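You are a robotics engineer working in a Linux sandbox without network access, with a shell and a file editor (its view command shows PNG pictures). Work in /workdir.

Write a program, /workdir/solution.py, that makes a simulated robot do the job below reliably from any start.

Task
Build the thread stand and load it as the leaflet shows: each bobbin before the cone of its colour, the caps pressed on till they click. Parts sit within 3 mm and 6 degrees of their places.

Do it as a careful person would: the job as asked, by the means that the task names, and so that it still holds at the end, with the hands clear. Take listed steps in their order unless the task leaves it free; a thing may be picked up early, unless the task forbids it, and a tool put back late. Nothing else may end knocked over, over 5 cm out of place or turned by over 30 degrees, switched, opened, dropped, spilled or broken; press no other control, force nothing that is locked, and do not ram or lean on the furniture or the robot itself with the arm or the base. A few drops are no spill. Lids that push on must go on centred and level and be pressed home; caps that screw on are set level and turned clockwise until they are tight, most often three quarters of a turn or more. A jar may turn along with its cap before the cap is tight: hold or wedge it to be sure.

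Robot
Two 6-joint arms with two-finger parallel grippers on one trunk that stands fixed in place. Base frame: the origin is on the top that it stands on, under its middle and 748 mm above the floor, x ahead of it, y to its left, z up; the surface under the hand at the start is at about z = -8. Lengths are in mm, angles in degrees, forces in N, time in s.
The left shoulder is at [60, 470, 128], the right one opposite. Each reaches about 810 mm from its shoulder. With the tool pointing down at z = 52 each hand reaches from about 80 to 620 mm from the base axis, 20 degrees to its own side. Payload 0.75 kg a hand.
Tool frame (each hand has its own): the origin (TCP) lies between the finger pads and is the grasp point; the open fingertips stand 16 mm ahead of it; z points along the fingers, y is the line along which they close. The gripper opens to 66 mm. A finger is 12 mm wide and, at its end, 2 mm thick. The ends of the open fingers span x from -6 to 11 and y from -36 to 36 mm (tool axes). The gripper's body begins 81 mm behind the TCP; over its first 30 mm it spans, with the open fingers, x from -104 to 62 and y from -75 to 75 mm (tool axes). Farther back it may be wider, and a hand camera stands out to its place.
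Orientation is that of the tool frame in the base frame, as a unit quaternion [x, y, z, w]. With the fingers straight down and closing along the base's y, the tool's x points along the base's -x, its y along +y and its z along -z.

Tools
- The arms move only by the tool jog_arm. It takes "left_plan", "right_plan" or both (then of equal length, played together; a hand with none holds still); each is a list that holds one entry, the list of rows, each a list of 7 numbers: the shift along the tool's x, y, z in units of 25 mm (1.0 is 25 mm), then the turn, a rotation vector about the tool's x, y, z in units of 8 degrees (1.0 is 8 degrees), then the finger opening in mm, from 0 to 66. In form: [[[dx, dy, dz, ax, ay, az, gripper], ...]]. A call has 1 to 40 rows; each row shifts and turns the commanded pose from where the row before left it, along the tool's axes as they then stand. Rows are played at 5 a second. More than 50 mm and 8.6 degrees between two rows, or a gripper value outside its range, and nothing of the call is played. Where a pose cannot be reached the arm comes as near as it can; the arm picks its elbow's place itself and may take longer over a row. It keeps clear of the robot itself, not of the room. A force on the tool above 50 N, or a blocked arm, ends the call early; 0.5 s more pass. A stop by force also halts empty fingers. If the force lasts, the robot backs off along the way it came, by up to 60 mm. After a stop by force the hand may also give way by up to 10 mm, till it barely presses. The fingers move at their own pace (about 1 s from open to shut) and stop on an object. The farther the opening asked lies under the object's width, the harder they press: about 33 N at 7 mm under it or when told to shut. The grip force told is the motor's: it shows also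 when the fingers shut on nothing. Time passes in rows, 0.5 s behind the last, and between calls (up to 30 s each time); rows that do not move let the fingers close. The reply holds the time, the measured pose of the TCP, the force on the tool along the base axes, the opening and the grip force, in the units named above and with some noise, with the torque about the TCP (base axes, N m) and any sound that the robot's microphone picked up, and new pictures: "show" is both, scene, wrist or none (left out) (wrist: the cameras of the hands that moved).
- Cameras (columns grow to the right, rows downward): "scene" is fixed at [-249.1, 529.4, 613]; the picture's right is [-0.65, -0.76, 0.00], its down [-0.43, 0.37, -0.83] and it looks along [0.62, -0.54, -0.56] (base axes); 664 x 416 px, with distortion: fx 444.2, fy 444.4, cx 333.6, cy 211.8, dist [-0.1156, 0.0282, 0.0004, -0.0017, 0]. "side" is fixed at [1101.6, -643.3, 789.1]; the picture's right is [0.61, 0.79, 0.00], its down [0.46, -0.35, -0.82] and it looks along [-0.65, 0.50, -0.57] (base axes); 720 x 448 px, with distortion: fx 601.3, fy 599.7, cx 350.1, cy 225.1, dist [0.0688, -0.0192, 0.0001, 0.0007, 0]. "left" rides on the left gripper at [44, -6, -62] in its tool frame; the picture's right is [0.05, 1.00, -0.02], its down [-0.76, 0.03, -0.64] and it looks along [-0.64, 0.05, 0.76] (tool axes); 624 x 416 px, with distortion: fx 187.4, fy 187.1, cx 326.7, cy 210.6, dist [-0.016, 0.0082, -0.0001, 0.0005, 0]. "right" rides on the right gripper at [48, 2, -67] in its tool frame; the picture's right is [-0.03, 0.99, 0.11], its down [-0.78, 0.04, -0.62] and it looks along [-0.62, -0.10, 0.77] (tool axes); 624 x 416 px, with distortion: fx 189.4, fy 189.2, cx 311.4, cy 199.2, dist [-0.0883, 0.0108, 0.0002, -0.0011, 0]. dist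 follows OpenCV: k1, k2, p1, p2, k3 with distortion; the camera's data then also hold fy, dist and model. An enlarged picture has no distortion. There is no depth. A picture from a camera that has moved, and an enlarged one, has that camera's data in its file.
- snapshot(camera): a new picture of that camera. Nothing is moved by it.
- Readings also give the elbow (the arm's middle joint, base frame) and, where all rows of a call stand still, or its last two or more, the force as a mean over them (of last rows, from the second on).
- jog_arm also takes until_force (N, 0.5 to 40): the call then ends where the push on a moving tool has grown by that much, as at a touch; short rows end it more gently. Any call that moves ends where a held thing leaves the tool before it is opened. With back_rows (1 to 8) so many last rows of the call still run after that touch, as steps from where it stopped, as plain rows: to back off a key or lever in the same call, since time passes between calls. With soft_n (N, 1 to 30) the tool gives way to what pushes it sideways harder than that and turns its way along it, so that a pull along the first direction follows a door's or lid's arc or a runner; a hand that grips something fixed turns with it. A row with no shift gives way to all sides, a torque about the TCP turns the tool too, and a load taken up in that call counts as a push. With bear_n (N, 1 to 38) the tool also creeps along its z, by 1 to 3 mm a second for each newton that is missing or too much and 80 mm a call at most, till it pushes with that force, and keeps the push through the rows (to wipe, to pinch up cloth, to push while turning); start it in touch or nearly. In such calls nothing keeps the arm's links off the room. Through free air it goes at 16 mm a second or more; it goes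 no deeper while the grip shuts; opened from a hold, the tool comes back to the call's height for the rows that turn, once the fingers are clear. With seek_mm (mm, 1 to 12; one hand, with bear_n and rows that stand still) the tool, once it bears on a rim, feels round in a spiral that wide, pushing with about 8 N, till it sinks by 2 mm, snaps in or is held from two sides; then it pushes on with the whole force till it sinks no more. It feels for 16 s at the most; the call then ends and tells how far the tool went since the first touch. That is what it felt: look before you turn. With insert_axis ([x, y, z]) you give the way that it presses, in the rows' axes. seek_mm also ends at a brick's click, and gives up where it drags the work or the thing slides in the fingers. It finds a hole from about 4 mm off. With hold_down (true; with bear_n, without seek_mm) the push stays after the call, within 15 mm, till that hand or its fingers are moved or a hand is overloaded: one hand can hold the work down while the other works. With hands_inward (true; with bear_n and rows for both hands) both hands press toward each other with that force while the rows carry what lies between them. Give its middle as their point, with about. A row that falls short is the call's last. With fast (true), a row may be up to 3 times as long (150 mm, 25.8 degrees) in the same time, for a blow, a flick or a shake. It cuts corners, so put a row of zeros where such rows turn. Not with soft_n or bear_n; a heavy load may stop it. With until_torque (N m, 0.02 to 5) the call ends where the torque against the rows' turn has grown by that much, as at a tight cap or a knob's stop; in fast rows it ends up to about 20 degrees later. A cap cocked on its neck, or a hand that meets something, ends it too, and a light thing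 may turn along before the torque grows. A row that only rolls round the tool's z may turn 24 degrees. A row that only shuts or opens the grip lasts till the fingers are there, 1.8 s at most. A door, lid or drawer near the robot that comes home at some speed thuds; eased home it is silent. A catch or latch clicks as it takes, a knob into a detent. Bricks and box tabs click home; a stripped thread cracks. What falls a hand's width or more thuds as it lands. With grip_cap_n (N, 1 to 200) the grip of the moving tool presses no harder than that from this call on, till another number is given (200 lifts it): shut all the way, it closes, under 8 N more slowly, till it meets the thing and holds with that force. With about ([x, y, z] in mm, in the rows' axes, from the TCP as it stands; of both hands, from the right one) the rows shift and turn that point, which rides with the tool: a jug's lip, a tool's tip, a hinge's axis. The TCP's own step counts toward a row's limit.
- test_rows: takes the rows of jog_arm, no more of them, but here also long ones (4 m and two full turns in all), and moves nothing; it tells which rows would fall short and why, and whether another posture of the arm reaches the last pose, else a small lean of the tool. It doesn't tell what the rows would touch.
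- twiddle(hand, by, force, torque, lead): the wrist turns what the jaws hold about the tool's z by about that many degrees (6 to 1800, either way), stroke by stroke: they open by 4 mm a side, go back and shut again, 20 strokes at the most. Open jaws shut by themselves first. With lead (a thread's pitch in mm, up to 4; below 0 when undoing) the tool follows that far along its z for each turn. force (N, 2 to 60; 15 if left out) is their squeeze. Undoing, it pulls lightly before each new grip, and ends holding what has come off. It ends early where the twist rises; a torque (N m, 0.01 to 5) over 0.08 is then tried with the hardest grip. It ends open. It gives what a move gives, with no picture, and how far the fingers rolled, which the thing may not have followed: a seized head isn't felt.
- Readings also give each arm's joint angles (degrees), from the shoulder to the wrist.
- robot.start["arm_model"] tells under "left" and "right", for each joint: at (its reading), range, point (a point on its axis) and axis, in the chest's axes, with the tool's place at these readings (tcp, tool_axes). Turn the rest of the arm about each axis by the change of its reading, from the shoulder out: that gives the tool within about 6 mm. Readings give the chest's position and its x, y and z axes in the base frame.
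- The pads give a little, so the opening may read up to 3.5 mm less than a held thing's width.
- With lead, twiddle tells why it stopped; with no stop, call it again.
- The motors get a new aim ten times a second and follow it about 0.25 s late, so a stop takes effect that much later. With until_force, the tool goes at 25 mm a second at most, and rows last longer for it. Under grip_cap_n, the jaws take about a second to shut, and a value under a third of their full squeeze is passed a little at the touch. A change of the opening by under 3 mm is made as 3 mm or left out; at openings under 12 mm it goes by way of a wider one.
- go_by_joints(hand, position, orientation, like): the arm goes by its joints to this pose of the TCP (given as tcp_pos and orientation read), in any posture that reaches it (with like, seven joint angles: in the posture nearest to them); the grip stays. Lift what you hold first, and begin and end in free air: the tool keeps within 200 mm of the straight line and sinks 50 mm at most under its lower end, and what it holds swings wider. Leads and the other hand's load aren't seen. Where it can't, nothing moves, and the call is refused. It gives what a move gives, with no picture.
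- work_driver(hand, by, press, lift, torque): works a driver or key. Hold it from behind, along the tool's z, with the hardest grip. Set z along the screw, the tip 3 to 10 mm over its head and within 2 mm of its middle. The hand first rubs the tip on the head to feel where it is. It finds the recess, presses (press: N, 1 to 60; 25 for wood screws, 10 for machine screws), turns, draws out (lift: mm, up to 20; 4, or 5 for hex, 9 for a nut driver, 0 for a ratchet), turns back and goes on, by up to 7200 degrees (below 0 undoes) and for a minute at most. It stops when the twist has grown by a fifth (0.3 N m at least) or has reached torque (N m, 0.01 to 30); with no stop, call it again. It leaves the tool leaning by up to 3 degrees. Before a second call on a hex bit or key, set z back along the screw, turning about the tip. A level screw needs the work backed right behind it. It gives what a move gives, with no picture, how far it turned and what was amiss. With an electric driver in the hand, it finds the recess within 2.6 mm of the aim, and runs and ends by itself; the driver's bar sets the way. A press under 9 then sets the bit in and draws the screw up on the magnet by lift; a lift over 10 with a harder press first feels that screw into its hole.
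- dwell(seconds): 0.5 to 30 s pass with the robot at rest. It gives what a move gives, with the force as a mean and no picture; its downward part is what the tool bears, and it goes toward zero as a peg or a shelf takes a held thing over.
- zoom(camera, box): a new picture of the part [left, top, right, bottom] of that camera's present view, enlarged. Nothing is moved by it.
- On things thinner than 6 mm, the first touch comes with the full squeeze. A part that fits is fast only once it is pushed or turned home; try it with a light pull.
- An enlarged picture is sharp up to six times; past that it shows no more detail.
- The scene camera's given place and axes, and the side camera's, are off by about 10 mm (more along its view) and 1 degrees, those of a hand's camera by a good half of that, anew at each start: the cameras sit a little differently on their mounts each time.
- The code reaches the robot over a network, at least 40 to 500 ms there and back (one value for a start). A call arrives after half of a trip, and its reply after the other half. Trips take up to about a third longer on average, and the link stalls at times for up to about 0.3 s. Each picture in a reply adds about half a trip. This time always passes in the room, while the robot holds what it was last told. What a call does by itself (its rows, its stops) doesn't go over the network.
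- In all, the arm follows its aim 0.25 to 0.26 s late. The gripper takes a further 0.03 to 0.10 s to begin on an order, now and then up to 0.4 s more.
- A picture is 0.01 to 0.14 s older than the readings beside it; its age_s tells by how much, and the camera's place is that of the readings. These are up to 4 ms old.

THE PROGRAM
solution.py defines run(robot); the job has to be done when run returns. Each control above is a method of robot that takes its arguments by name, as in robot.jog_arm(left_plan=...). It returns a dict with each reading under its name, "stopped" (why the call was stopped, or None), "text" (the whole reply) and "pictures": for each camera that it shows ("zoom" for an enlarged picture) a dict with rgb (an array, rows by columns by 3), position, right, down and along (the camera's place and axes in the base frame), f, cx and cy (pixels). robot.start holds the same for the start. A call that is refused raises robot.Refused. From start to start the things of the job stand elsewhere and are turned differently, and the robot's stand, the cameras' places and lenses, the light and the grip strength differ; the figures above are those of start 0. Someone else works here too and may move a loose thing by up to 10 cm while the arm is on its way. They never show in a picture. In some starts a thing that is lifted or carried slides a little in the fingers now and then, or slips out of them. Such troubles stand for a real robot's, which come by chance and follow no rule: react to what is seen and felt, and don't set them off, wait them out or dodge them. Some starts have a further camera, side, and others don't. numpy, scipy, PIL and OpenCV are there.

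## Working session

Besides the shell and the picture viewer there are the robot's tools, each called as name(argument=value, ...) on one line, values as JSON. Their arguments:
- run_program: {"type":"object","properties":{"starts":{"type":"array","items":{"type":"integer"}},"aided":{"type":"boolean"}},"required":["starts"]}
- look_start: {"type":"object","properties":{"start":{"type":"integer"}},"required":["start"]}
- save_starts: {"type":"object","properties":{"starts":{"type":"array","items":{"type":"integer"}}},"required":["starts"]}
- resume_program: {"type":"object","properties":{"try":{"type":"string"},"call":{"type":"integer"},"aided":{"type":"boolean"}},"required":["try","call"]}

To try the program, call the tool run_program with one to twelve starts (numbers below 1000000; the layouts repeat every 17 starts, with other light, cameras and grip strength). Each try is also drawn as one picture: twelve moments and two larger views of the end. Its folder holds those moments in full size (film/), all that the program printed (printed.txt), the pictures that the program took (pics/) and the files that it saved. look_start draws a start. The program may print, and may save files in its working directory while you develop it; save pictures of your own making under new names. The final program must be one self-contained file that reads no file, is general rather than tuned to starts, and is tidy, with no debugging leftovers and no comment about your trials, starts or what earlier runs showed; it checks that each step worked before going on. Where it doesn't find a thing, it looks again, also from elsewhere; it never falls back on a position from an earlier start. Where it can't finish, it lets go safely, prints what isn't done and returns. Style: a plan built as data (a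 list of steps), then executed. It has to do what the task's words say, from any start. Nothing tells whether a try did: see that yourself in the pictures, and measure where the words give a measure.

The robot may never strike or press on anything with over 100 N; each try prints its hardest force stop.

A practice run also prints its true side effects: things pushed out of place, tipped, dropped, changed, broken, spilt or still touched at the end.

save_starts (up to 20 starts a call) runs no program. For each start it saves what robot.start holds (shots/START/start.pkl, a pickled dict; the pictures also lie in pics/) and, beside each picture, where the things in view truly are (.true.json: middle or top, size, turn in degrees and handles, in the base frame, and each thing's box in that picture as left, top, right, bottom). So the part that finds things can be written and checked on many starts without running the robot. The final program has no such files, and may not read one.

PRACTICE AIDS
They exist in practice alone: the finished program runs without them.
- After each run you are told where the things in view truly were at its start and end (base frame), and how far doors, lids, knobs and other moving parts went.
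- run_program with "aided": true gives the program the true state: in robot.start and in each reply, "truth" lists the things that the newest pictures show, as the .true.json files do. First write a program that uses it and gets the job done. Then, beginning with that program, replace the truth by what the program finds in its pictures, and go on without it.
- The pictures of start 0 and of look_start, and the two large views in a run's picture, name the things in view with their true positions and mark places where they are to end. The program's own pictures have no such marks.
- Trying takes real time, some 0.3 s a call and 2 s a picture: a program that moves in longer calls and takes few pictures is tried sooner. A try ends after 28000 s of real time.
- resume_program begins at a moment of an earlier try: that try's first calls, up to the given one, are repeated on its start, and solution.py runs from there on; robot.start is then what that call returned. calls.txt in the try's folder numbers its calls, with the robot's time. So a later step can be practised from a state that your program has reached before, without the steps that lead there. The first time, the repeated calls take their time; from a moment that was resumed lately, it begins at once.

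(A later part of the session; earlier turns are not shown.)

```bash
cd /workdir && cat src/30_arm.py src/40_scene.py
```

```text
# ------------------------------------------------------------------------------- calibration

class Trouble(Exception):
    """A step did not work out; the job may try it again."""


class Calibration:
    """A Kalman filter over the places of stand and tray, their size, and both arms' errors."""

    WORK = [60, 80, 15, 10, 0.05,                   # the stand's x, y, z, yaw and size
            60, 80, 10]                             # the tray's x, y and yaw
    ARM = [1.2, 1.2, 1.2, 3, 2, 3,                  # joint offsets
           3, 3, 3, 0.5, 0.5, 0.01,                 # the arm's foot
           3.5, 3.5, 6, 0.4, 0.4, 0.4,              # the camera's mount
           0.5, 0.3]                                # sag of shoulder and wrist

    def __init__(self):
        self.state = np.r_[330, 0, 20, 0, 1, 330, 0, 0, np.zeros(2 * len(self.ARM))]
        self.scale = 1.0        # that of the shapes in use
        self.forget()

    def forget(self):
        self.covariance = leeway(*self.WORK, *self.ARM, *self.ARM)

    def errors(self, index, state=None):
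        return (self.state if state is None else state)[len(self.WORK):].reshape(2, -1)[index]

    def stand(self, state=None):
        x, y, z, yaw = (self.state if state is None else state)[:4]
        return shift(x, y, z) @ turn("z", yaw)

    def tray(self, state=None):
        x, y, z, yaw = (self.state if state is None else state)[[5, 6, 2, 7]]
        return shift(x, y, z) @ turn("z", yaw)

    def centre_tray(self):
        self.state[5:8] = self.state[[0, 1, 3]]

    def fix_scale(self):
        column = self.covariance[:, 4]
        self.covariance = self.covariance - np.outer(column, column) / column[4]
        self.scale = self.state[4]

    def loosen_stand(self, distance):
        """Allows for the stand having been pushed by about this much."""
        self.covariance[[0, 1, 3], [0, 1, 3]] += np.square([distance, distance, 0.4 * distance])

    def observe(self, picture, shape, seen_at, noise, reach, need, blockers=(), start=None):
        """Fits a shape that seen_at(state) places in the camera's frame, and learns from it.

        Gives its pose in the camera's frame, or None if less than need of its outline is found.
        """
        expected = seen_at(self.state)
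        slopes = np.transpose([offset(seen_at(self.state + tiny) @ inv(expected)) * 1e3
                               for tiny in 1e-3 * np.eye(len(self.state))])
        doubt = slopes @ self.covariance @ slopes.T + noise
        match = fit(picture, Body(shape, picture.pose @ expected), picture.pose, doubt, reach,
                    blockers, None if start is None else picture.pose @ start)
        if match.support < need or match.count < 20:
            return None
        gain = self.covariance @ slopes.T @ inv(doubt)
        self.state = self.state + gain @ match.step
        self.covariance = self.covariance - gain @ (doubt - match.covariance) @ gain.T
        self.covariance = (self.covariance + self.covariance.T) / 2
        return inv(picture.pose) @ match.pose


# -------------------------------------------------------------------------------------- arms

class Arm:
    """One arm: its kinematics, its motion and its hand camera.

    Joint angles here are waist, shoulder, elbow, forearm roll, wrist pitch and wrist roll, zero
    with the arm straight up, as the motors read them. Tool poses are the calibrated, true ones.
    """

    STIFFNESS = np.array([43, 265, 227, 78, 48, 10.4])      # of the joints, in N m a radian

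    def __init__(self, robot, name, calibration):
        self.robot, self.name, self.calibration = robot, name, calibration
        self.index, self.side = (0, 1) if name == "left" else (1, -1)
        start = robot.start
        model = start["arm_model"][name]
        chest = frame(np.transpose(start["chest axes"]), start["chest position"])
        self.shoulder, elbow, wrist = carry(chest, np.array(model["point"])[[1, 3, 5]])
        tool = frame(chest[:3, :3] @ np.transpose(model["tool_axes"]), start[name + "_tcp_pos"])
        tool = nudge(offset(tool))
        self.links = norm(np.diff([self.shoulder, elbow, wrist, tool[:3, 3]], axis=0), axis=1)
        self.joints = self.inverse(tool)
        self.limits = np.delete(model["range"], 2, 0) + [6.0, -6.0]
        self.limits[1:3] += (self.joints[1:3] - np.take(model["at"], [1, 3]))[:, None]
        self.limits[2, 0], self.limits[4, 0] = 12, 8      # clear of a straight elbow and wrist
        self.full_view = Picture(start["pictures"][name])
        self.mount = nudge(offset(inv(tool) @ self.full_view.pose))
        self.aim = tool         # the commanded pose, from which rows count
        self.adrift = start     # the readings at which the aim was last guessed; None once it is sure
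        self.order = self.opening = start[name + "_width"]
        self.force = np.zeros(3)
        self.clicked = False
        # Friction makes each joint trail: its aim leads by an amount learnt for either direction.
        self.rising = np.ones(6, int)
        self.lead = np.array([[-0.2, -1.7, -0.9, -0.2, -0.5, -0.2], [0.2, -0.4, 0.0, 0.2, 0.1, 0.2]])

    def call(self, control, **arguments):
        try:
            return getattr(self.robot, control)(**arguments)
        except self.robot.Refused as refusal:
            raise Trouble(f"refused: {refusal}") from None

    # Kinematics as read.

    def chain(self, joints):
        """The poses of elbow, wrist and tool."""
        elbow = shift(*self.shoulder) @ turn("z", joints[0]) @ turn("y", joints[1]) \
            @ shift(z=self.links[0])
        wrist = elbow @ turn("y", joints[2]) @ shift(z=self.links[1]) @ turn("z", joints[3])
        return elbow, wrist, wrist @ turn("y", joints[4]) @ turn("z", joints[5]) @ shift(z=self.links[2])

    def inverse(self, tool):
        upper, fore, hand = self.links
        wrist = tool[:3, 3] - hand * tool[:3, 2] - self.shoulder
        elbow = np.arccos(np.clip((wrist @ wrist - upper ** 2 - fore ** 2) / (2 * upper * fore), -1, 1))
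        shoulder = np.arctan2(np.hypot(*wrist[:2]), wrist[2]) \
            - np.arctan2(fore * np.sin(elbow), upper + fore * np.cos(elbow))
        waist = bearing(wrist)
        rest = (turn("z", waist) @ turn("y", np.degrees(shoulder + elbow))).T @ tool
        return np.r_[waist, np.degrees([shoulder, elbow, np.arctan2(rest[1, 2], rest[0, 2]),
                                        np.arctan2(np.hypot(*rest[:2, 2]), rest[2, 2]),
                                        np.arctan2(rest[2, 1], -rest[2, 0])])]

    # Kinematics as calibrated.

    def foot(self, errors):
        return shift(*self.shoulder) @ nudge(errors[6:12]) @ shift(*-self.shoulder)

    @staticmethod
    def bend(joints, errors):
        upper, fore, hand = np.sin(np.radians(np.cumsum(joints[[1, 2, 4]])))
        return errors[:6] + [0, errors[18] * (upper + fore - 1.5), 0, 0, errors[19] * hand, 0]

    def tool(self, joints=None, state=None):
        joints = self.joints if joints is None else joints
        errors = self.calibration.errors(self.index, state)
        return self.foot(errors) @ self.chain(joints + self.bend(joints, errors))[2]

    def lens_pose(self, state=None):
        """The camera in the tool's frame."""
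        return self.mount @ nudge(self.calibration.errors(self.index, state)[12:18])

    def camera(self, joints=None, state=None):
        return self.tool(joints, state) @ self.lens_pose(state)

    def posture(self, tool):
        """The joint angles that put the tool there, or None if it is out of reach."""
        errors = self.calibration.errors(self.index)
        joints = self.inverse(inv(self.foot(errors)) @ tool)
        joints -= self.bend(joints - errors[:6], errors)
        within = (joints > self.limits[:, 0]) & (joints < self.limits[:, 1])
        return joints if within.all() else None

    # Motion.

    def anchor(self):
        """Sets the commanded pose to the aim, where that was only guessed."""
        if self.adrift:
            with contextlib.suppress(Trouble):
                self.call("go_by_joints", hand=self.name, position=self.aim[:3, 3].tolist(),
                          orientation=Rotation.from_matrix(self.aim[:3, :3]).as_quat().tolist(),
                          like=self.adrift[self.name + "_joint angles"])
                self.adrift = None

    def play(self, aims):
        """Sends the commanded pose through these poses."""
        for done in range(0, len(aims), 40):
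            poses = [self.aim, *aims[done:done + 40]]
            rows = [[*(offset(inv(a) @ b) / [25, 25, 25, 8, 8, 8]).round(8).tolist(), float(self.order)]
                    for a, b in zip(poses, poses[1:])]
            reply = self.call("jog_arm", **{self.name + "_plan": [rows]})
            read = frame(Rotation.from_quat(reply[self.name + "_orientation"]).as_matrix(),
                         reply[self.name + "_tcp_pos"])
            self.joints, self.aim = self.inverse(read), poses[-1]
            self.opening = reply[self.name + "_width"]
            self.force = np.array(reply[self.name + "_contact_force"])
            self.clicked |= bool(re.search("heard:.*(snap|click)", reply["text"]))
            if reply["stopped"] or "short by" in reply["text"]:
                self.aim, self.adrift = read, reply
                raise Trouble((reply["stopped"] or "the arm fell short").split(";")[0])

    def drive(self, aims, pace):
        """Takes the joints' aim through these postures at this pace (mm a row), easing in and out."""
        aims = [self.inverse(self.aim), *aims]
        poses = [self.chain(joints)[2] for joints in aims]
        lengths = [max(norm(a[:3, 3] - b[:3, 3]) / pace, np.abs(p - q).sum() / 8, np.abs(p - q)[:2].max() / 3, 0.05)
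                   for a, b, p, q in zip(poses, poses[1:], aims, aims[1:])]
        marks = np.r_[0, np.cumsum(lengths)]
        count = int(marks[-1] + min(marks[-1], 2) + 2)
        speeds = np.minimum(np.minimum(np.arange(count) + 0.7, np.arange(count)[::-1] + 0.5), 2.2)
        times = marks[-1] * np.cumsum(speeds) / speeds.sum()
        rows = np.transpose([np.interp(times, marks, column) for column in np.transpose(aims)])
        self.play([self.chain(joints)[2] for joints in rows] + poses[-1:])

    def leads(self, joints):
        """The leads for falling and for rising angles; the shoulder's grow with the arm's reach."""
        reach = self.links[:2] @ np.sin(np.radians(np.cumsum(joints[1:3])))
        return self.lead * [1, max(reach, 160) / 400, 1, 1, 1, 1]

    def follow(self, postures, pace=30.0):
        """Moves through the postures, and learns how far the joints trail."""
        aims, last, run = [], self.joints, np.zeros(6)
        for joints in postures:
            moving = abs(joints - last) > 0.15
            rising = np.where(moving, joints > last, self.rising)
            run = run * (rising == self.rising) + moving * abs(joints - last)
            self.rising, last = rising, np.where(moving, joints, last)
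            aims.append(joints + self.leads(joints)[rising, range(6)])
        self.drive(aims, pace)
        self.lead[self.rising, range(6)] += 0.35 * (run > 1) * np.clip(postures[-1] - self.joints, -1, 1)
        self.lead = np.sort(np.clip(self.lead, -3, 3), axis=0)

    def straight(self, *tools):
        """Postures along straight lines from one tool pose to the next."""
        postures = []
        for start, goal in zip(tools, tools[1:]):
            step = offset(inv(start) @ goal)
            count = 1 + int(norm(step[:3]) / 4 + norm(step[3:]) / 3)
            postures += [self.posture(start @ nudge(t * step)) for t in np.arange(1, count + 1) / count]
        if postures[-1] is None:
            raise Trouble("the place is out of reach")
        return [joints for joints in postures if joints is not None]

    def glide(self, *goals, pace=10.0):
        self.follow(self.straight(self.tool(), *goals), pace)

    def levers(self, point):
        """How far a point of the tool moves (mm) for each degree of each joint."""
        here = carry(self.tool(), point)
        return np.transpose([100 * (carry(self.tool(self.joints + tiny), point) - here)
                             for tiny in 0.01 * np.eye(6)])

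    def steer(self, start, goal, point, pace=3.0):
        """Goes on from start to goal, and makes up for what a point of the tool is off at start.

        A joint that rests or turns back sticks, so the forearm's roll and the joints that are
        moving anyway do the making up.
        """
        way = np.array(self.straight(start, start, goal))
        along = carry(goal, point) - carry(start, point)
        miss = carry(start, point) - carry(self.tool(), point)
        behind = miss @ unit(along)
        miss = np.clip(miss + unit(along) * (np.clip(behind, -norm(along), 3) - behind), -4, 4)
        levers = self.levers(point)
        share = np.minimum(abs(way[-1] - way[0]) * norm(levers, axis=0) / norm(along), 0.6)
        weights = (share + [0.05, 0.05, 0.1, 0.6, 0.3, 0]) ** 2 / (norm(levers, axis=0) ** 2 + 1)
        trim = weights * (levers.T @ np.linalg.solve(levers * weights @ levers.T + 0.01 * np.eye(3), 0.75 * miss))
        aims = self.inverse(self.aim) + trim + way - way[0]
        aims[0] += 0.3 * (aims[1] - aims[0])
        self.drive(aims, pace)

    def arc_miss(self, point, place):
        """How far the arc on which the shoulder would lower a point of the tool is off a place.

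        Also gives what a degree of each joint does about that.
        """
        levers = self.levers(point)
        across = np.c_[np.eye(2), -levers[:2, 1] / levers[2, 1]]
        return across @ (place - carry(self.tool(), point)), across @ levers

    def trim(self, point, move):
        """The turns of two joints near the wrist that shift the arc of a point of the tool sideways."""
        effects, turns = self.arc_miss(point, point)[1], np.zeros(6)
        used = [3, 4 if norm(effects[:, 4]) > 1.3 else 2]
        shares = np.linalg.lstsq(unit(effects[:, used].T).T, move, rcond=0.2)[0]
        turns[used] = (shares + 0.3 * np.sign(shares)) * (abs(shares) > 0.2) / norm(effects[:, used], axis=0)
        return turns

    def creep(self, point, place=None, drop=0.0, push=0.0):
        """A small step for a point of the tool: lower by drop (mm), or push down harder (N).

        The shoulder alone lowers it, so that no other joint sticks and slips on the way, while
        the wrist trims its arc toward a place.
        """
        aim, levers = self.inverse(self.aim), self.levers(point)
        if drop > 0:
            aim[1] = max(aim[1], self.joints[1] + self.leads(self.joints)[1, 1] - 0.4) - drop / levers[2, 1]
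        aim -= np.degrees(push * np.degrees(levers[2]) / 1000 / self.STIFFNESS)
        if place is not None:
            miss = self.arc_miss(point, place)[0]
            aim += self.trim(point, 0.6 * miss / max(1, norm(miss) / 2))
        self.play([self.chain(aim)[2]] * 2)

    def wiggle(self, point, place, radius):
        """Circles a place with a point of the tool, so that a part that bears on a rim can slide in."""
        miss, sizes = np.clip(self.arc_miss(point, place)[0], -3, 3), radius * np.sin(np.linspace(0.4, np.pi, 14))
        aims = [self.inverse(self.aim) + self.trim(point, miss + size * np.array([np.cos(k), np.sin(k)]))
                for k, size in enumerate(sizes)]
        self.play([self.chain(aim)[2] for aim in aims])

    def grip(self, opening):
        self.order = opening
        self.play([self.aim] * 3)

    @property
    def holding(self):
        return self.order == 0 and self.opening > 3

    # Sight.

    def sees(self, point):
        """Whether a point, given in the tool's frame, lies in the camera's view."""
        self.full_view.pose = self.lens_pose()
        return self.full_view.shows(point[None])[0]

    def look(self, points=None):
        """Takes a picture, enlarged to what holds the given points."""
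        view = self.full_view
        view.pose = self.camera()
        low, high = np.zeros(2), view.size
        if points is not None:
            pixels = np.clip(view.project(points), 0, view.size)
            span = np.clip((np.ptp(pixels, axis=0) / view.size).max(), 0.25, 1) * view.size
            low = np.clip((pixels.min(0) + pixels.max(0) - span) / 2, 0, view.size - span)
            high = low + span
        reply = self.call("zoom", camera=self.name, box=[int(v) for v in (*low, *high)])
        picture = Picture(reply["pictures"]["zoom"])
        picture.joints = self.inverse(picture.pose @ inv(self.mount))
        picture.fingers = Body(fingers(self.opening), None)
        return self.register(picture)

    def register(self, picture):
        """Gives one of this hand's pictures its pose by the present calibration."""
        picture.pose = self.camera(picture.joints)
        picture.fingers = Body(picture.fingers.shape, inv(self.lens_pose()))
        return picture

    def observe_fingers(self, picture):
        """Learns the camera's mount from where the fingers show."""
        shape, picture.fingers = picture.fingers.shape, None
        guess = picture.pose @ inv(self.mount)
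        moves = lattice(spread(13, 1), spread(13, 1), spread(22, 2))
        scores = scan([picture], Body(shape, guess), moves @ picture.pose[:3, :3].T, 1.5)
        seen = self.calibration.observe(
            picture, shape, lambda state: inv(self.lens_pose(state)),
            leeway(0.2, 0.2, 0.2, 0.15, 0.15, 0.15), 2, 0.75,
            start=shift(*moves[scores.argmax()]) @ inv(self.mount))
        picture.fingers = Body(shape, None)
        picture.widened.clear()
        del picture.unhidden
        self.register(picture)
        return seen is not None

    def observe(self, picture, shape, place, reach, need, blockers=(), start=None):
        """Learns from where a shape at place(state) shows. Gives its pose in the camera's frame."""
        calibration = self.calibration

        def seen_at(state):
            pose = inv(self.camera(picture.joints, state)) @ place(state)
            pose[:3, 3] *= calibration.scale / state[4]
            return pose

        seen = calibration.observe(self.register(picture), shape, seen_at,
                                   leeway(0.5, 0.5, 0.5, 0.12, 0.12, 0.12), reach, need, blockers, start)
        self.register(picture)
        return seen
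# ------------------------------------------------------------------------------------- scene

HUES = {"red": 0, "yellow": 48, "green": 128, "teal": 183, "blue": 225}
COLOURS = ("red", "yellow", "green", "blue")
TILE = 60.0         # the side of the squares in which the table is searched
STUB = 14.0         # how deep a pin or the mast stands in the block


def paint(pictures, points, blockers=()):
    """The names that would do for the colour that the pictures show at these points."""
    colours = np.vstack([np.ones((1, 3))] + [
        picture.colours(picture.project(points))[picture.shows(points, blockers)] for picture in pictures])
    chroma = colours @ np.exp(2j * np.pi * np.arange(3) / 3) / (colours.max(1) + 15)
    vivid = chroma[abs(chroma) >= np.percentile(abs(chroma), 85)].mean()
    names = ["steel"]
    if np.median(abs(chroma)) < 0.42:
        names.append("grey")
    if abs(vivid) > 0.17:
        names.append(max(HUES, key=lambda name: np.cos(np.angle(vivid) - np.radians(HUES[name]))))
    return names


class Part:
    """One of the kit's parts, with what is known of where it is."""

    def __init__(self, kind, colour, shape):
        self.kind, self.colour, self.shape = kind, colour, shape
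        self.pose = None        # None while it is held or lost
        self.seat = None        # its pose in the stand's frame, once it is seated
        self.tried = []         # the tool poses from which it was to be taken; a new try uses another
        # The share of its outline that has to show before it is taken; a bar slid lengthwise still half fits.
        self.need = 0.78 if kind == "bar" else 0.6

    def __str__(self):
        return f"{self.colour} {self.kind}"

    @property
    def body(self):
        return Body(self.shape, self.pose)


class Relief:
    """A map of how high some bodies reach, a cell to the millimetre."""

    ORIGIN, SIZE = np.array([300, 900]), np.array([1200, 1800])

    def __init__(self, bodies):
        pieces = sorted((carry(pose, piece) for shape, pose in bodies for piece in shape.pieces),
                        key=lambda piece: piece[:, 2].max())
        self.heights = np.full(self.SIZE[::-1], pieces[0][:, 2].max(), np.float32)
        for piece in pieces:
            footprint = cv2.convexHull(np.int32(piece[:, :2] + self.ORIGIN))
            cv2.fillConvexPoly(self.heights, footprint, piece[:, 2].max())

    def under(self, points):
        cells = np.clip(points[..., :2] + self.ORIGIN, 0, self.SIZE - 1).astype(int)
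        return self.heights[cells[..., 1], cells[..., 0]]


Sighting = namedtuple("Sighting", "kind pose support colours")


class Scene:
    """What stands where, as far as the pictures have shown it."""

    def __init__(self, calibration, shoulders):
        self.calibration, self.scale = calibration, calibration.scale
        self.trunk = trunk(shoulders)
        self.shapes = kit(self.scale) | furnishings(self.scale)
        self.leaflet = Body(leaflet(1.0), calibration.tray() @ self.scaled(170, 0, TABLE_Z))
        contents = [*itertools.product(("bobbin", "cone"), COLOURS), *[("pin", "grey")] * 4,
                    *[("cap", "grey")] * 4, ("mast", "steel"), ("bar", "teal")]
        self.parts = [Part(kind, colour, self.shapes[kind]) for kind, colour in contents]

    def scaled(self, x, y, z):
        return shift(*self.scale * np.array([x, y, z], float))

    def on_stand(self, place):
        """The pose of a place on the stand, which is given at the kit's nominal size."""
        return self.calibration.stand() @ self.scaled(*place)

    def fixture(self, name):
        place = self.calibration.stand if name == "stand" else self.calibration.tray
        return Body(self.shapes[name], place())

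    def blockers(self, without=None):
        """The bodies that can hide something, the stand first."""
        for part in self.parts:
            if part.seat is not None:
                part.pose = self.calibration.stand() @ part.seat
        return [self.fixture("stand"), self.fixture("block"), self.leaflet,
                *(part.body for part in self.parts if part.pose is not None and part is not without)]

    def obstacles(self, without=None):
        """The bodies that the hands keep clear of."""
        return [*self.blockers(without), *map(self.fixture, ("table", "tray", "rim")), *self.trunk]

    @staticmethod
    def best_views(pictures, place, count):
        """The pictures that show most of the surroundings of a place, the best first."""
        around = place + lattice((-25, 0, 25), (-25, 0, 25), (0, 30))
        merits = [picture.shows(around).mean() * min(picture.per_mm(place), 2.5) for picture in pictures]
        return [pictures[k] for k in np.argsort(merits)[::-1][:count] if merits[k] > 0.12]

    def restings(self, kind, lean, yaw, places, relief):
        """How a part would rest at each place: pairs of a pose at the first one and shifts from there."""
        shape, offsets = self.shapes[kind], places - places[0]
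        if kind not in ("pin", "mast", "cone") or lean % 180 == 0:
            in_block = self.fixture("block").clearance(places + 5 * UP) < 0
            floors = relief.under(places) - STUB * self.scale * in_block * (kind in ("pin", "mast"))
            return [(resting(shape, places[0], lean, yaw), offsets + np.outer(floors - places[0, 2], UP))]
        # What is long settles at the lean that brings its middle lowest.
        poses = [resting(shape, places[0], lean + more, yaw) for more in spread(28, 7)]
        sides = np.array([carry(pose, shape.underside) for pose in poses])[:, :, None]
        lifts = (relief.under(sides + offsets) - sides[..., 2]).max(1)
        best = (lifts + [carry(pose, shape.middle)[2:] for pose in poses]).argmin(0)
        return [(poses[k], (offsets + np.outer(lifts[k], UP))[best == k]) for k in np.unique(best)]

    def candidates(self, kind, lean, pictures, tiles):
        """The likeliest poses of a kind of part that rests on one of the tiles at this lean."""
        shape, found = self.shapes[kind], []
        round_about = isinstance(shape, Lathe) and lean % 180 == 0
        yaws = [0] if round_about else np.arange(0, 180 if kind == "bar" else 360, 380 / shape.radius)
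        offsets = lattice(spread(TILE / 2, 2), spread(TILE / 2, 2), [0]) @ self.calibration.tray()[:3, :3].T
        offsets = offsets[np.argsort(norm(offsets, axis=1))]
        relief = Relief(body for body in self.obstacles() if body.shape.height < 70 and body.shape.radius > 90)
        for tile in tiles:
            views = self.best_views(pictures, tile, 3 if round_about else 2)
            for yaw in yaws if views else ():
                for pose, moves in self.restings(kind, lean, yaw, tile + offsets, relief):
                    scores = scan(views, Body(shape, pose), moves, 1.3 if round_about else 2)
                    for _ in range(3 if round_about else 1):
                        best = scores.argmax()
                        found.append((scores[best], shift(*moves[best]) @ pose))
                        scores[norm((moves - moves[best])[:, :2], axis=1) < 12] = 0
        return [pose for score, pose in sorted(found, key=first, reverse=True)[:25] if score > 0.25]

    def judge(self, kind, pose, pictures, reach=5, without=None):
        """Fits a candidate in the best picture of it, and tries the result in the next best."""
        shape, blockers, matches = self.shapes[kind], self.blockers(without), []
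        views = self.best_views(pictures, carry(pose, shape.middle), 2) or pictures[:1]
        turning = 0 if isinstance(shape, Lathe) and abs(pose[2, 2]) > 0.99 else reach
        for picture in views:
            matches.append(seek(picture, Body(shape, pose), reach, turning, blockers))
            pose = matches[0].pose
        counts = np.array([match.count for match in matches])
        support = counts @ [match.support for match in matches] / (counts.sum() + 6)
        return Sighting(kind, pose, support, paint(views, carry(pose, shape.inside), blockers))

    def examine(self, kind, pose, picture, reach, without=None):
        """Judges a candidate in a close picture; one that stands may lean, if that fits much better."""
        sighting = self.judge(kind, pose, [picture], reach, without)
        if sighting.support > 0.75 or abs(pose[2, 2]) < 0.8 or kind == "bar":
            return sighting
        pose = seek(picture, Body(self.shapes[kind], pose), reach + 10, 0, self.blockers(without), 21).pose
        leaning = self.judge(kind, pose, [picture], 2, without)
        note("   leaning", sighting.support, leaning.support, angle(leaning.pose[:3, 2], UP))
        return leaning if leaning.support > max(sighting.support + 0.12, 0.72) else sighting

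    def forget_moved(self, pictures):
        """Counts as lost the loose parts whose places these pictures show without them."""
        for part in self.parts:
            if part.pose is not None and part.seat is None:
                corners, blockers = part.body.corners, self.blockers(part)
                views = [picture for picture in pictures if picture.shows(corners, blockers).mean() > 0.7]
                if views and self.judge(part.kind, part.pose, views, 8, part).support < 0.5:
                    note("gone", part)
                    part.pose = None

    def sightings(self, kinds, pictures, tiles, tipped):
        """What looks like these kinds of part on the tiles, upright or tipped over."""
        found = []
        for kind in sorted(kinds):
            leans = [self.shapes[kind].lying] + [180] * (kind in ("cap", "cone")) if tipped else [0]
            chance = 0.1 * (tipped and kind in ("cap", "bobbin"))       # a plain oblong fits many things
            for lean in leans:
                for pose in self.candidates(kind, lean, pictures, tiles):
                    sighting = self.judge(kind, pose, pictures)
                    found.append(sighting._replace(support=sighting.support - chance))
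        return found

    def taken(self, sighting):
        """Whether something known fills the place of a sighting."""
        filled = carry(sighting.pose, self.shapes[sighting.kind].inside)
        return any((body.clearance(filled) < (-1 if body.shape.broad else 2)).mean() > 0.3
                   for body in self.blockers())

    def tiles(self, xs, ys):
        """The middles of the squares that cover these ranges, given in the tray's frame."""
        spots = lattice(*(np.arange(low + TILE / 2, high + TILE / 2, TILE) for low, high in (xs, ys)), [0])
        places = carry(self.calibration.tray(), spots - PLATE * self.scale * UP)
        room = np.min([body.clearance(places + 40 * UP) for body in (self.leaflet, *self.trunk)], 0)
        return places[room > -15]
```

```bash
cd /workdir && cat src/50_planner.py src/55_lookout.py
```

```text
# ---------------------------------------------------------------------------------- planning

# How each kind of part is gripped: its width, the heights on it that will do, how far ahead of
# the TCP the pads take it, and the tool's best tilt and its heading against it.
Hold = namedtuple("Hold", "width heights ahead tilt heading", defaults=[0])
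HOLDS = {
    "bobbin": Hold(20.5, (6, 11), 12, 5),
    "pin": Hold(12, (76, 58, 44, 33, 88), 6, 10),
    "cone": Hold(36, (40, 50, 25), 6, 15),
    "cap": Hold(26, (9, 14), 9, 5),
    "mast": Hold(14, (58, 70, 40), 8, 35),
    "bar": Hold(18, (7,), 11, 5, 90),
}
Transfer = namedtuple("Transfer", "cost arm grasp pick opening")


def pointing(place, heading, tilt):
    """A tool pose: fingers down, then tilted toward the heading with the camera underneath."""
    return shift(*place) @ turn("z", heading) @ turn("y", 180 - tilt)


def grasps(part, start, goal):
    """The ways to grip a part between two poses, as (cost, the tool's pose in the part's frame)."""
    hold, shape = HOLDS[part.kind], part.shape
    begins_upright, ends_upright = (abs(pose[2, 2]) > 0.8 for pose in (start, goal))
    flip = 180 * (start[2, 2] < -0.8)
    tilts = [np.copysign(abs(flip - abs(tilt)), tilt) for tilt in range(-95, 96, 10)]
    for (rank, height), tilt in itertools.product(enumerate(hold.heights), tilts):
        grasp = pointing(height * shape.scale * UP, hold.heading, tilt) @ shift(-3.5, 0, -hold.ahead)
        floors = [(resting(shape, 0 * UP, flip, 0), 3)] * int(begins_upright or ends_upright)
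        if not (begins_upright and ends_upright):
            floors.append((resting(shape, 0 * UP, shape.lying, 0) @ turn("z", 180 * (tilt < 0)), 7))
        for floor, most in floors:      # the fingertips are raised clear of what the part rests on
            lowest = carry(floor @ grasp, list(FINGER.values()))[:, 2].min()
            grasp = shift(*np.clip(2 - lowest, 0, most) * floor[2, :3]) @ grasp
        askew = tilt - hold.tilt if ends_upright else abs(tilt) - 90
        yield (0.3 if shape.height > 30 else 1) * rank + (askew / 45) ** 2, grasp


def stand_off(shape, grasp):
    """The step back, in the tool's frame, that takes the open fingers clear of a part."""
    return shift(z=-np.clip(26 - carry(inv(grasp), shape.corners)[:, 2].min(), 32, 60))


@cache
def hand(opening):
    """Points on the hand, in the tool's frame."""
    def box(xs, ys, zs):
        points = lattice(*(np.linspace(a, b, 2 + int(abs(b - a) / 18)) for a, b in (xs, ys, zs)))
        return points[((points == points.min(0)) | (points == points.max(0))).any(1)]

    finger = [line(FINGER[a], FINGER[b], 12)[:, :3] for a, b in (
        ("tip_near", "knee_in"), ("tip_out", "knee_out"), ("tip_far", "root_far"), ("tip_far", "root_out"))]
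    finger = np.vstack([*finger, *FINGER.values(), box((-27, 22), (7, 26), (-62, -46))]) + [0, opening / 2, 0]
    return np.vstack([finger, finger * [1, -1, 1], box((-22, 22), (-75, 75), (-100, -64)),
                      box((-38, 30), (-30, 30), (-235, -110)), box((-108, -45), (-24, 24), (-150, -103)),
                      box((36, 62), (-17, 17), (-82, -56))])


def risk(points, room, bodies):
    """For each body, 0 if all points have the room that they want and 1 at a touch; summed."""
    total, low, high = 0.0, points.min(0) - room.max(), points.max(0) + room.max()
    for body in bodies:
        least, most = body.bounds
        if (least > high).any() or (most < low).any():
            continue
        wanted = room + 3 * (not body.shape.broad)
        near = np.maximum(least - points, points - most).max(1) < wanted
        if near.any():
            total += max(1 - (body.clearance(points[near]) / wanted[near]).min(), 0) ** 2
    return total


def hand_risk(tools, opening, bodies, extra=0.0):
    """The risk for the hand at all these poses; its tips want less room than its body."""
    points = hand(round(opening))
    room = extra + np.clip(3.4 - 0.12 * points[:, 2], 1.5, 13)
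    return risk(np.vstack([carry(tool, points) for tool in tools]), np.tile(room, len(tools)), bodies)


def load_risk(tools, load, bodies, room):
    """The risk for a body that the hand holds at all these poses."""
    points = np.vstack([carry(tool @ load.pose, load.shape.points[::2]) for tool in tools])
    return risk(points, np.full(len(points), room), bodies)


def strain(arm, tools):
    """How awkward the worst of these poses is for the arm; infinite if one is out of reach."""
    worst = 0.0
    for tool in tools:
        joints = arm.posture(tool)
        if joints is None:
            return np.inf
        cramped = np.maximum(1 - np.abs(joints[:, None] - arm.limits).min(1) / 24, 0)
        worst = max(worst, 3 * cramped @ cramped + (joints[3] / 100) ** 2 + (joints[5] / 170) ** 2)
    return worst


def likeness(tool, other):
    """How alike two grips are: 1 if they are the same, 0 if they are well apart or crosswise."""
    return max(1 - norm(abs(tool - other)[:3, 3] / 30 + np.cross(tool[:3, 1], other[:3, 1]) ** 2), 0)


def cheapest(options, surcharge, limit=np.inf):
    """The cheapest (cost, option) once the slow surcharge(option, leeway) is added to each cost."""
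    best = (limit, None)
    for cost, option in sorted(options, key=first):
        if cost >= best[0]:
            break
        extra, result = surcharge(option, best[0] - cost)
        if cost + extra < best[0]:
            best = (cost + extra, result)
    return best if best[1] is not None else (np.inf, None)


def price(danger, bearable=1.0):
    return 6 * danger / bearable if danger < bearable else np.inf


def spins(shape, pose):
    """The poses that are as good as this one for a part, being turned about its axis."""
    if not isinstance(shape, Lathe):
        return [pose, pose @ turn("z", 180)]
    if abs(pose[2, 2]) > 0.8:
        return [pose @ turn("z", spin) for spin in range(0, 360, 12)]
    ends = [pose] + [pose @ shift(z=shape.height) @ turn("x", 180)] * shape.reversible
    return [end @ turn("z", bearing(end[2]) + spin) for end in ends for spin in (0, 180, 12, -12, 168, 192)]


class Planner:
    """Chooses grips and routes that are within reach and touch nothing."""

    def __init__(self, scene, arms, bearable=1.0):
        self.scene, self.arms = scene, arms
        self.bearable = bearable    # the risk that a pick may have; above 1, the fingers may graze things

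    def stooping(self, tool):
        """The cost of bringing the hand's body low beside the tray, where other things lie about."""
        tray, body = self.scene.fixture("tray"), carry(tool, [(62, 0, -56), (-108, 0, -103)])
        heights = body[:, 2] - tray.middle[2]
        beside = tray.clearance(body - heights[:, None] * UP) > 0
        return (beside * np.maximum(55 - heights, 0) ** 2).sum() / 400

    def picking(self, arm, part, pose, grasp, limit=np.inf):
        """The best (cost, (tool pose, opening)) for taking the part from this pose."""
        bodies, back, width = self.scene.obstacles(part), stand_off(part.shape, grasp), HOLDS[part.kind].width
        tools = [spun @ grasp for spun in spins(part.shape, pose)]
        options = [(strain(arm, [tool, tool @ back, shift(z=30) @ tool]) + self.stooping(tool)
                    + sum(likeness(tool, tried) for tried in part.tried), tool) for tool in tools]

        def surcharge(tool, leeway_left):
            way = [tool, tool @ shift(z=back[2, 3] / 2), tool @ back, shift(z=25) @ tool]

            def opened(opening, _):
                risks = [hand_risk([tool], closing, bodies) for closing in np.arange(width, opening, 5)]
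                return price(max(hand_risk(way, opening, bodies), *risks), self.bearable), (tool, opening)

            if price(hand_risk([tool], width, bodies), self.bearable) >= leeway_left:
                return np.inf, None
            return cheapest([(0, width + 20), (0.5, width + 10), (2, width + 5)], opened, leeway_left)

        return cheapest(options, surcharge, limit)

    def placing(self, arm, part, pose, depth, grasp, limit=np.inf):
        """The best (cost, tool pose) for lowering the part to this pose from depth above it."""
        bodies, back = self.scene.obstacles(part), stand_off(part.shape, grasp)
        tools = [spun @ grasp for spun in spins(part.shape, pose)]
        options = [(strain(arm, [shift(z=depth + 15) @ tool, tool, tool @ back]), tool) for tool in tools]

        def surcharge(tool, _):
            way = [tool, tool @ shift(z=back[2, 3] / 2), tool @ back]
            way += [shift(z=z) @ tool for z in np.arange(15, depth + 30, 20)]
            return price(hand_risk(way, HOLDS[part.kind].width + 10, bodies)), tool

        return cheapest(options, surcharge, limit)

    def transfer(self, part, start, goal, depth, limit=12.0):
        """The best way for one hand to take the part from start to goal, or None."""
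        def surcharge(option, leeway_left):
            arm, grasp = option
            taking, pick = self.picking(arm, part, start, grasp, leeway_left)
            if pick is None:
                return np.inf, None
            putting, _ = self.placing(arm, part, goal, depth, grasp, leeway_left - taking)
            return taking + putting, (arm, grasp, *pick)

        able = [arm for arm in self.arms
                if max(norm(pose[:3, 3] - arm.shoulder) for pose in (start, goal)) < arm.links.sum()]
        # To be lined up, the part's foot and the seat under it have to be in the camera's view.
        options = [(cost + 6 * (depth > 0 and not arm.sees(carry(inv(grasp), -20 * UP))), (arm, grasp))
                   for cost, grasp in grasps(part, start, goal) for arm in able]
        cost, best = cheapest(options, surcharge, limit)
        return best and Transfer(cost, *best)

    def rests(self, part, near):
        """Poses in which the part could be put down on the tray, as (cost, pose), roomy and near first."""
        scene, shape = self.scene, part.shape
        spots = scene.scale * lattice(spread(110, 20) - 20, spread(340, 20), [-PLATE])
        spots = carry(scene.calibration.tray(), spots)
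        others = [*scene.blockers(part), scene.fixture("rim"), *scene.trunk]
        room = np.min([body.clearance(spots + 3 * UP) for body in others], 0)
        costs = norm(spots - near, axis=1) / 300 + (np.maximum(70 - room, 0) / 30) ** 2
        leans = [(0, 0)] + [(shape.lying, yaw) for yaw in range(0, 360, 45)] * isinstance(shape, Lathe)
        for _ in range(3):
            best = costs.argmin()
            for lean, yaw in leans:
                pose = resting(shape, spots[best], lean, yaw)
                points = carry(pose, shape.points)
                unsteady = (lean == 0) == (part.kind in ("pin", "mast"))
                if risk(points, np.full(len(points), 6.0), others) == 0:
                    yield costs[best] + 3 * unsteady, pose
            costs[norm(spots - spots[best], axis=1) < 70] = np.inf

    def relay(self, part, goal, depth, limit):
        """A pose to put the part down in for a better grip, and the transfer to it; or None."""
        def surcharge(rest, leeway_left):
            onward = self.transfer(part, rest, goal, depth, min(leeway_left, 8))
            righting = rest[2, 2] - part.pose[2, 2] > 0.5
            later = onward.cost if onward else 8 if righting else np.inf
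            transfer = self.transfer(part, part.pose, rest, 0, leeway_left - later)
            return (transfer.cost + later, (rest, transfer)) if transfer else (np.inf, None)

        return cheapest(self.rests(part, goal[:3, 3]), surcharge, limit)[1]

    def clear_away(self, part):
        """A free place for a part that is in the way, and the transfer to it; or None."""
        def surcharge(rest, leeway_left):
            transfer = self.transfer(part, part.pose, rest, 0, leeway_left)
            return (transfer.cost, (rest, transfer)) if transfer else (np.inf, None)

        return cheapest(self.rests(part, part.body.middle), surcharge, 12)[1]

    @staticmethod
    def raised(arm, tool, height):
        """The posture for the tool lifted to a height, and drawn in as far as its reach needs."""
        lift = max(height - tool[2, 3], 0)
        inward = unit((arm.shoulder - tool[:3, 3]) * [1, 1, 0])
        postures = (arm.posture(shift(*lift * (UP + pull * inward)) @ tool) for pull in (0, 0.3, 0.6, 1, -0.5))
        return next((joints for joints in postures if joints is not None), None)

    def route(self, arm, goal, load=None):
        """Postures that lead to the goal over the lowest clear way; load is a body in the hand."""
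        end, bodies = arm.posture(goal), self.scene.obstacles()
        if end is None:
            raise Trouble("the place is out of reach")

        def surcharge(height, _):
            way = [arm.joints, self.raised(arm, arm.tool(), height), self.raised(arm, goal, height), end]
            way = [joints for joints in way if joints is not None]
            tools = [arm.tool(joints) for a, b in zip(way, way[1:])
                     for joints in np.linspace(a, b, 2 + int(np.abs(b - a) @ [0.5, 0.4, 0.3, 0.1, 0.1, 0.1]))]
            across = [arm.tool(joints) for joints in np.linspace(way[1], way[-2], 30)]
            danger = hand_risk(tools, arm.opening, bodies) + hand_risk(across, arm.opening, bodies, 14)
            if load:
                danger += load_risk(tools, load, bodies, 5) + load_risk(across, load, bodies, 24)
            return 10 * danger, way[1:]

        lowest = min(arm.tool()[2, 3], goal[2, 3])
        return cheapest([(lift / 150, lowest + lift) for lift in range(0, 260, 25)], surcharge)[1]
# ----------------------------------------------------------------------------- looking about

# The left hand's views of the stand for calibration: place, heading, tilt and finger opening.
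CALIBRATION_VIEWS = [
    ((0, 150, 210), -75, 0, 66), ((-130, 60, 190), -20, 5, 50), ((20, 190, 145), -110, 15, 66),
    ((-50, 60, 120), -60, 22, 40), ((-110, 230, 145), -60, 35, 66), ((10, 150, 170), -135, -10, 66),
    ((-90, 130, 220), -45, 0, 66), ((-120, 10, 160), -5, 10, 50), ((0, 100, 150), -90, 10, 66),
]
# The places, in the tray's frame, that a survey looks at: first a quick round, then a thorough one.
QUICK_ROUND = [(x, y) for y in (320, -320) for x in (-110, -20, 70, 190)]
THOROUGH_ROUND = [(x, y) for y in (420, 230, 60, -60, -230, -420) for x in (-130, 30, 190)
                  if x < 190 or abs(y) > 200]


def around(points, margin):
    """Points that enclose the given ones with a margin."""
    return (np.reshape(points, (-1, 1, 3)) + margin * np.vstack([np.eye(3), -np.eye(3)])).reshape(-1, 3)


class Workshop:
    """Both arms and what they know of the table: moving about, calibrating and finding things."""

    def __init__(self, robot):
        self.calibration = Calibration()
        self.arms = [Arm(robot, name, self.calibration) for name in ("left", "right")]
        self.scene = self.planner = None
        self.busy = None        # the arm that is not parked
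        self.search_sides = [-15, 40, -45, 15, 70]

    @staticmethod
    def parking(arm):
        return pointing((270, arm.side * 420, 230), -arm.side * 12, 0)

    def travel(self, arm, goal, load=None):
        """Takes a hand to a pose in free air, once the other one is out of the way."""
        if self.busy is not arm:
            self.park()
        self.busy = arm
        arm.anchor()
        arm.follow(self.planner.route(arm, goal, load) if self.planner else [arm.posture(goal)])

    def park(self):
        if self.busy:
            self.travel(self.busy, self.parking(self.busy))
            self.busy = None

    def calibrate(self):
        """Finds the stand and learns each arm's errors from it. Gives the (arm, picture) pairs."""
        calibration, stand, seen = self.calibration, kit(1.0)["stand"], []
        for arm in self.arms:
            count = 0
            for (x, y, z), heading, tilt, opening in CALIBRATION_VIEWS:
                tool = calibration.stand() @ pointing((x, arm.side * y, z), arm.side * heading, tilt)
                if count == 6 or arm.posture(tool) is None:
                    continue
                arm.order = opening
                self.travel(arm, tool)
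                picture = arm.look()
                arm.observe_fingers(picture)
                starts = [inv(picture.pose) @ guess for guess in plate_guesses(picture, calibration.stand())]
                poses = (arm.observe(picture, stand, calibration.stand, 8, 0.75, start=start)
                         for start in [None] * (count > 2) + starts)
                pose = next((pose for pose in poses if pose is not None), None)
                if pose is None:
                    continue
                seen.append((arm, picture, pose))
                count += 1
                if count % 3 == 0:      # the first views were weighed at a poor estimate
                    calibration.forget()
                    for other, picture, pose in seen:
                        other.observe_fingers(other.register(picture))
                        other.observe(picture, stand, calibration.stand, 2, 0.7, start=pose)
            note("calibrated", arm.name, count, calibration.state[:4], calibration.errors(arm.index)[:6])
            if count < 3:
                raise Trouble("the stand is not found")
        calibration.centre_tray()
        calibration.fix_scale()
        self.scene = Scene(calibration, [arm.shoulder for arm in self.arms])
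        self.planner = Planner(self.scene, self.arms)
        return [(arm, picture) for arm, picture, _ in seen]

    def aim_at(self, points, height, bias=0.0, slant=25.0, arm=None, load=None):
        """Points a hand's camera at the points from a height over the stand's top. Gives its arm.

        The camera looks away from its arm's shoulder, turned by the bias as far as it can.
        """
        place, options = points.mean(0), []
        eye_z = self.calibration.stand()[2, 3] + height
        for hand_used, swing, tilt in itertools.product([arm] if arm else self.arms, spread(100, 20), (0, 15, 30)):
            heading = bearing(place - hand_used.shoulder) + swing
            steep = max(slant, tilt + 20)
            eye = place + (eye_z - place[2]) * carry(turn("z", heading), (-np.tan(np.radians(steep)), 0, 1))
            tool = pointing(eye, heading, tilt) @ shift(*-hand_used.lens_pose()[:3, 3])
            cost = ((swing - bias) / 60) ** 2 + abs(tilt + 25 - slant) / 30 + 0.3 * (hand_used is not self.busy)
            options.append((cost + strain(hand_used, [tool]), (hand_used, tool)))
        obstacles = self.scene.obstacles()
        _, best = cheapest(options, lambda option, _: (price(hand_risk(option[1:], 66, obstacles, 15)), option))
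        if best is None:
            raise Trouble("no hand can look there")
        arm, tool = best
        if not load:
            arm.order = 66
        self.travel(arm, tool, load)
        return arm

    def survey(self, places, bias, views=()):
        """Looks at these places on and beside the tray. Gives the pictures."""
        scene, calibration, views = self.scene, self.calibration, list(views)
        for x, y in places:
            area = carry(calibration.tray(), lattice((x - 90, x + 120), (y - 170, y + 170), (-25, 30)))
            with contextlib.suppress(Trouble):
                arm = self.aim_at(area, 245, bias * np.sign(y), 20)
                views.append((arm, arm.look(area)))
        for arm, picture in views:
            arm.observe(picture, scene.shapes["landmarks"], calibration.tray, 5, 0.6, [scene.fixture("stand")])
        return [arm.register(picture) for arm, picture in views]

    def look_closer(self, sighting):
        """Checks a doubtful sighting from close by, and from a second side unless it is plain then."""
        area = around(Body(self.scene.shapes[sighting.kind], sighting.pose).corners, 22)
        for bias, slant, reach in ((-30, 25, 14), (35, 35, 4)):
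            with contextlib.suppress(Trouble):
                picture = self.aim_at(area, 190, bias, slant).look(area)
                sighting = self.scene.examine(sighting.kind, sighting.pose, picture, reach)
                note("   closer", sighting.kind, sighting.support)
                if not 0.52 < sighting.support < 0.8:
                    break
        return sighting

    def identify(self, pictures, tiles, kinds):
        """Finds lost parts of these kinds in the pictures."""
        scene, found, refuted = self.scene, [], []

        def claimant(sighting):
            return next((part for part in scene.parts if part.pose is None and part.kind == sighting.kind
                         and part.colour in sighting.colours and not scene.taken(sighting)), None)

        for tipped, least in ((False, 0.62), (True, 0.48)):
            lost = {part.kind for part in scene.parts if part.pose is None}
            found += scene.sightings(lost & kinds, pictures, tiles, tipped)
            found.sort(key=lambda sighting: -sighting.support)
            while found and found[0].support > least and len(refuted) < 8:
                sighting = found.pop(0)
                middle, axis = carry(sighting.pose, scene.shapes[sighting.kind].middle), sighting.pose[:3, 2]
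                if not claimant(sighting) or any(kind == sighting.kind and norm(place - middle) < 5
                                                 and way @ axis > 0.98 for kind, place, way in refuted):
                    continue
                note("  maybe", sighting.kind, sighting.support)
                if sighting.support < 0.76 or tipped:
                    sighting = self.look_closer(sighting)
                if sighting.support > 0.6 and claimant(sighting):
                    note("found", claimant(sighting), sighting.support, (inv(self.calibration.tray()) @ sighting.pose)[:3, 3], sighting.pose[2, 2])
                    claimant(sighting).pose = sighting.pose
                else:
                    note("refuted", sighting.kind, sighting.support, sighting.colours, (inv(self.calibration.tray()) @ sighting.pose)[:3, 3], sighting.pose[2, 2])
                    refuted.append((sighting.kind, middle, axis))

    def take_stock(self, views):
        """Finds all the parts."""
        scene, pictures = self.scene, self.survey(QUICK_ROUND, 25, views)
        self.identify(pictures, scene.tiles((-150, -90), (-30, 30)), {"bar"})
        sides = np.vstack([scene.tiles((-200, 330), ys) for ys in ((130, 520), (-520, -130))])
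        self.identify(pictures, sides, set(HOLDS) - {"bar"})
        self.search()

    def search(self, near=None):
        """Finds lost parts again: near a place, or else all over the table, each time from a new side."""
        scene = self.scene
        if all(part.pose is not None for part in scene.parts):
            return
        if near is not None:
            x, y, _ = carry(inv(self.calibration.tray()), near)
            pictures = self.survey([(x - 50, y), (x + 50, y)], 0) + self.survey([(x - 50, y)], 50)
            tiles = scene.tiles((x - 150, x + 150), (y - 150, y + 150))
        elif self.search_sides:
            pictures = self.survey(THOROUGH_ROUND, self.search_sides.pop(0))
            tiles = scene.tiles((-260, 340), (-570, 570))
        else:
            return
        note("search", len(pictures), [str(part) for part in scene.parts if part.pose is None])
        scene.forget_moved(pictures)
        self.identify(pictures, tiles, set(HOLDS))

    def find_stand(self, arm=None, load=None):
        """Finds the stand again, which may have been moved."""
        calibration, (stand, *others) = self.calibration, self.scene.blockers()
        for bias in (0, 40, -40):
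            arm = self.aim_at(stand.corners, 280, bias, 28, arm, load)
            picture = arm.look(around(stand.corners, 80))
            blockers = others + [Body(load.shape, arm.tool() @ load.pose)] if load else others
            match = seek(picture, stand, 120, 30, blockers)
            note("find stand", match.support, offset(inv(stand.pose) @ match.pose))
            if match.support > 0.55:
                calibration.loosen_stand(50)
                arm.observe(picture, stand.shape, calibration.stand, 4, 0.5, blockers,
                            start=inv(picture.pose) @ match.pose)
                return
        raise Trouble("the stand is not found")

    def read_leaflet(self):
        """The stations' colours, left to right, as the leaflet's view from above shows them."""
        scene, expected = self.scene, self.scene.leaflet.pose
        for aside, bias in ((0, -25), (0, -40), (120, -30), (-100, -10)):
            drawing = carry(scene.leaflet.pose @ shift(y=aside), scene.leaflet.shape.marks[:, :3])
            picture = self.aim_at(drawing, 200, bias, 45, self.arms[1]).look(around(drawing, 70))
            shapes = [leaflet(size) for size in np.arange(0.9, 1.08, 0.015)]
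            matches = [seek(picture, Body(shape, expected), 140, 24) for shape in shapes]
            shape, match = max(zip(shapes, matches), key=lambda entry: entry[1].support * entry[1].count)
            note("leaflet", shape.scale, match.support, match.count, offset(inv(expected) @ match.pose))
            if match.support < 0.7 or match.count < 80:
                continue
            scene.leaflet = Body(shape, match.pose)
            discs = [shape.scale * carry(DRAWING, ring(6.5, 0, 12, PEG_X, y)[:, :3]) for y in PITCH]
            colours = [paint([picture], carry(match.pose, disc))[-1] for disc in discs]
            note("leaflet", colours)
            if sorted(colours) == sorted(COLOURS):
                return colours
        raise Trouble("the leaflet cannot be read")
```

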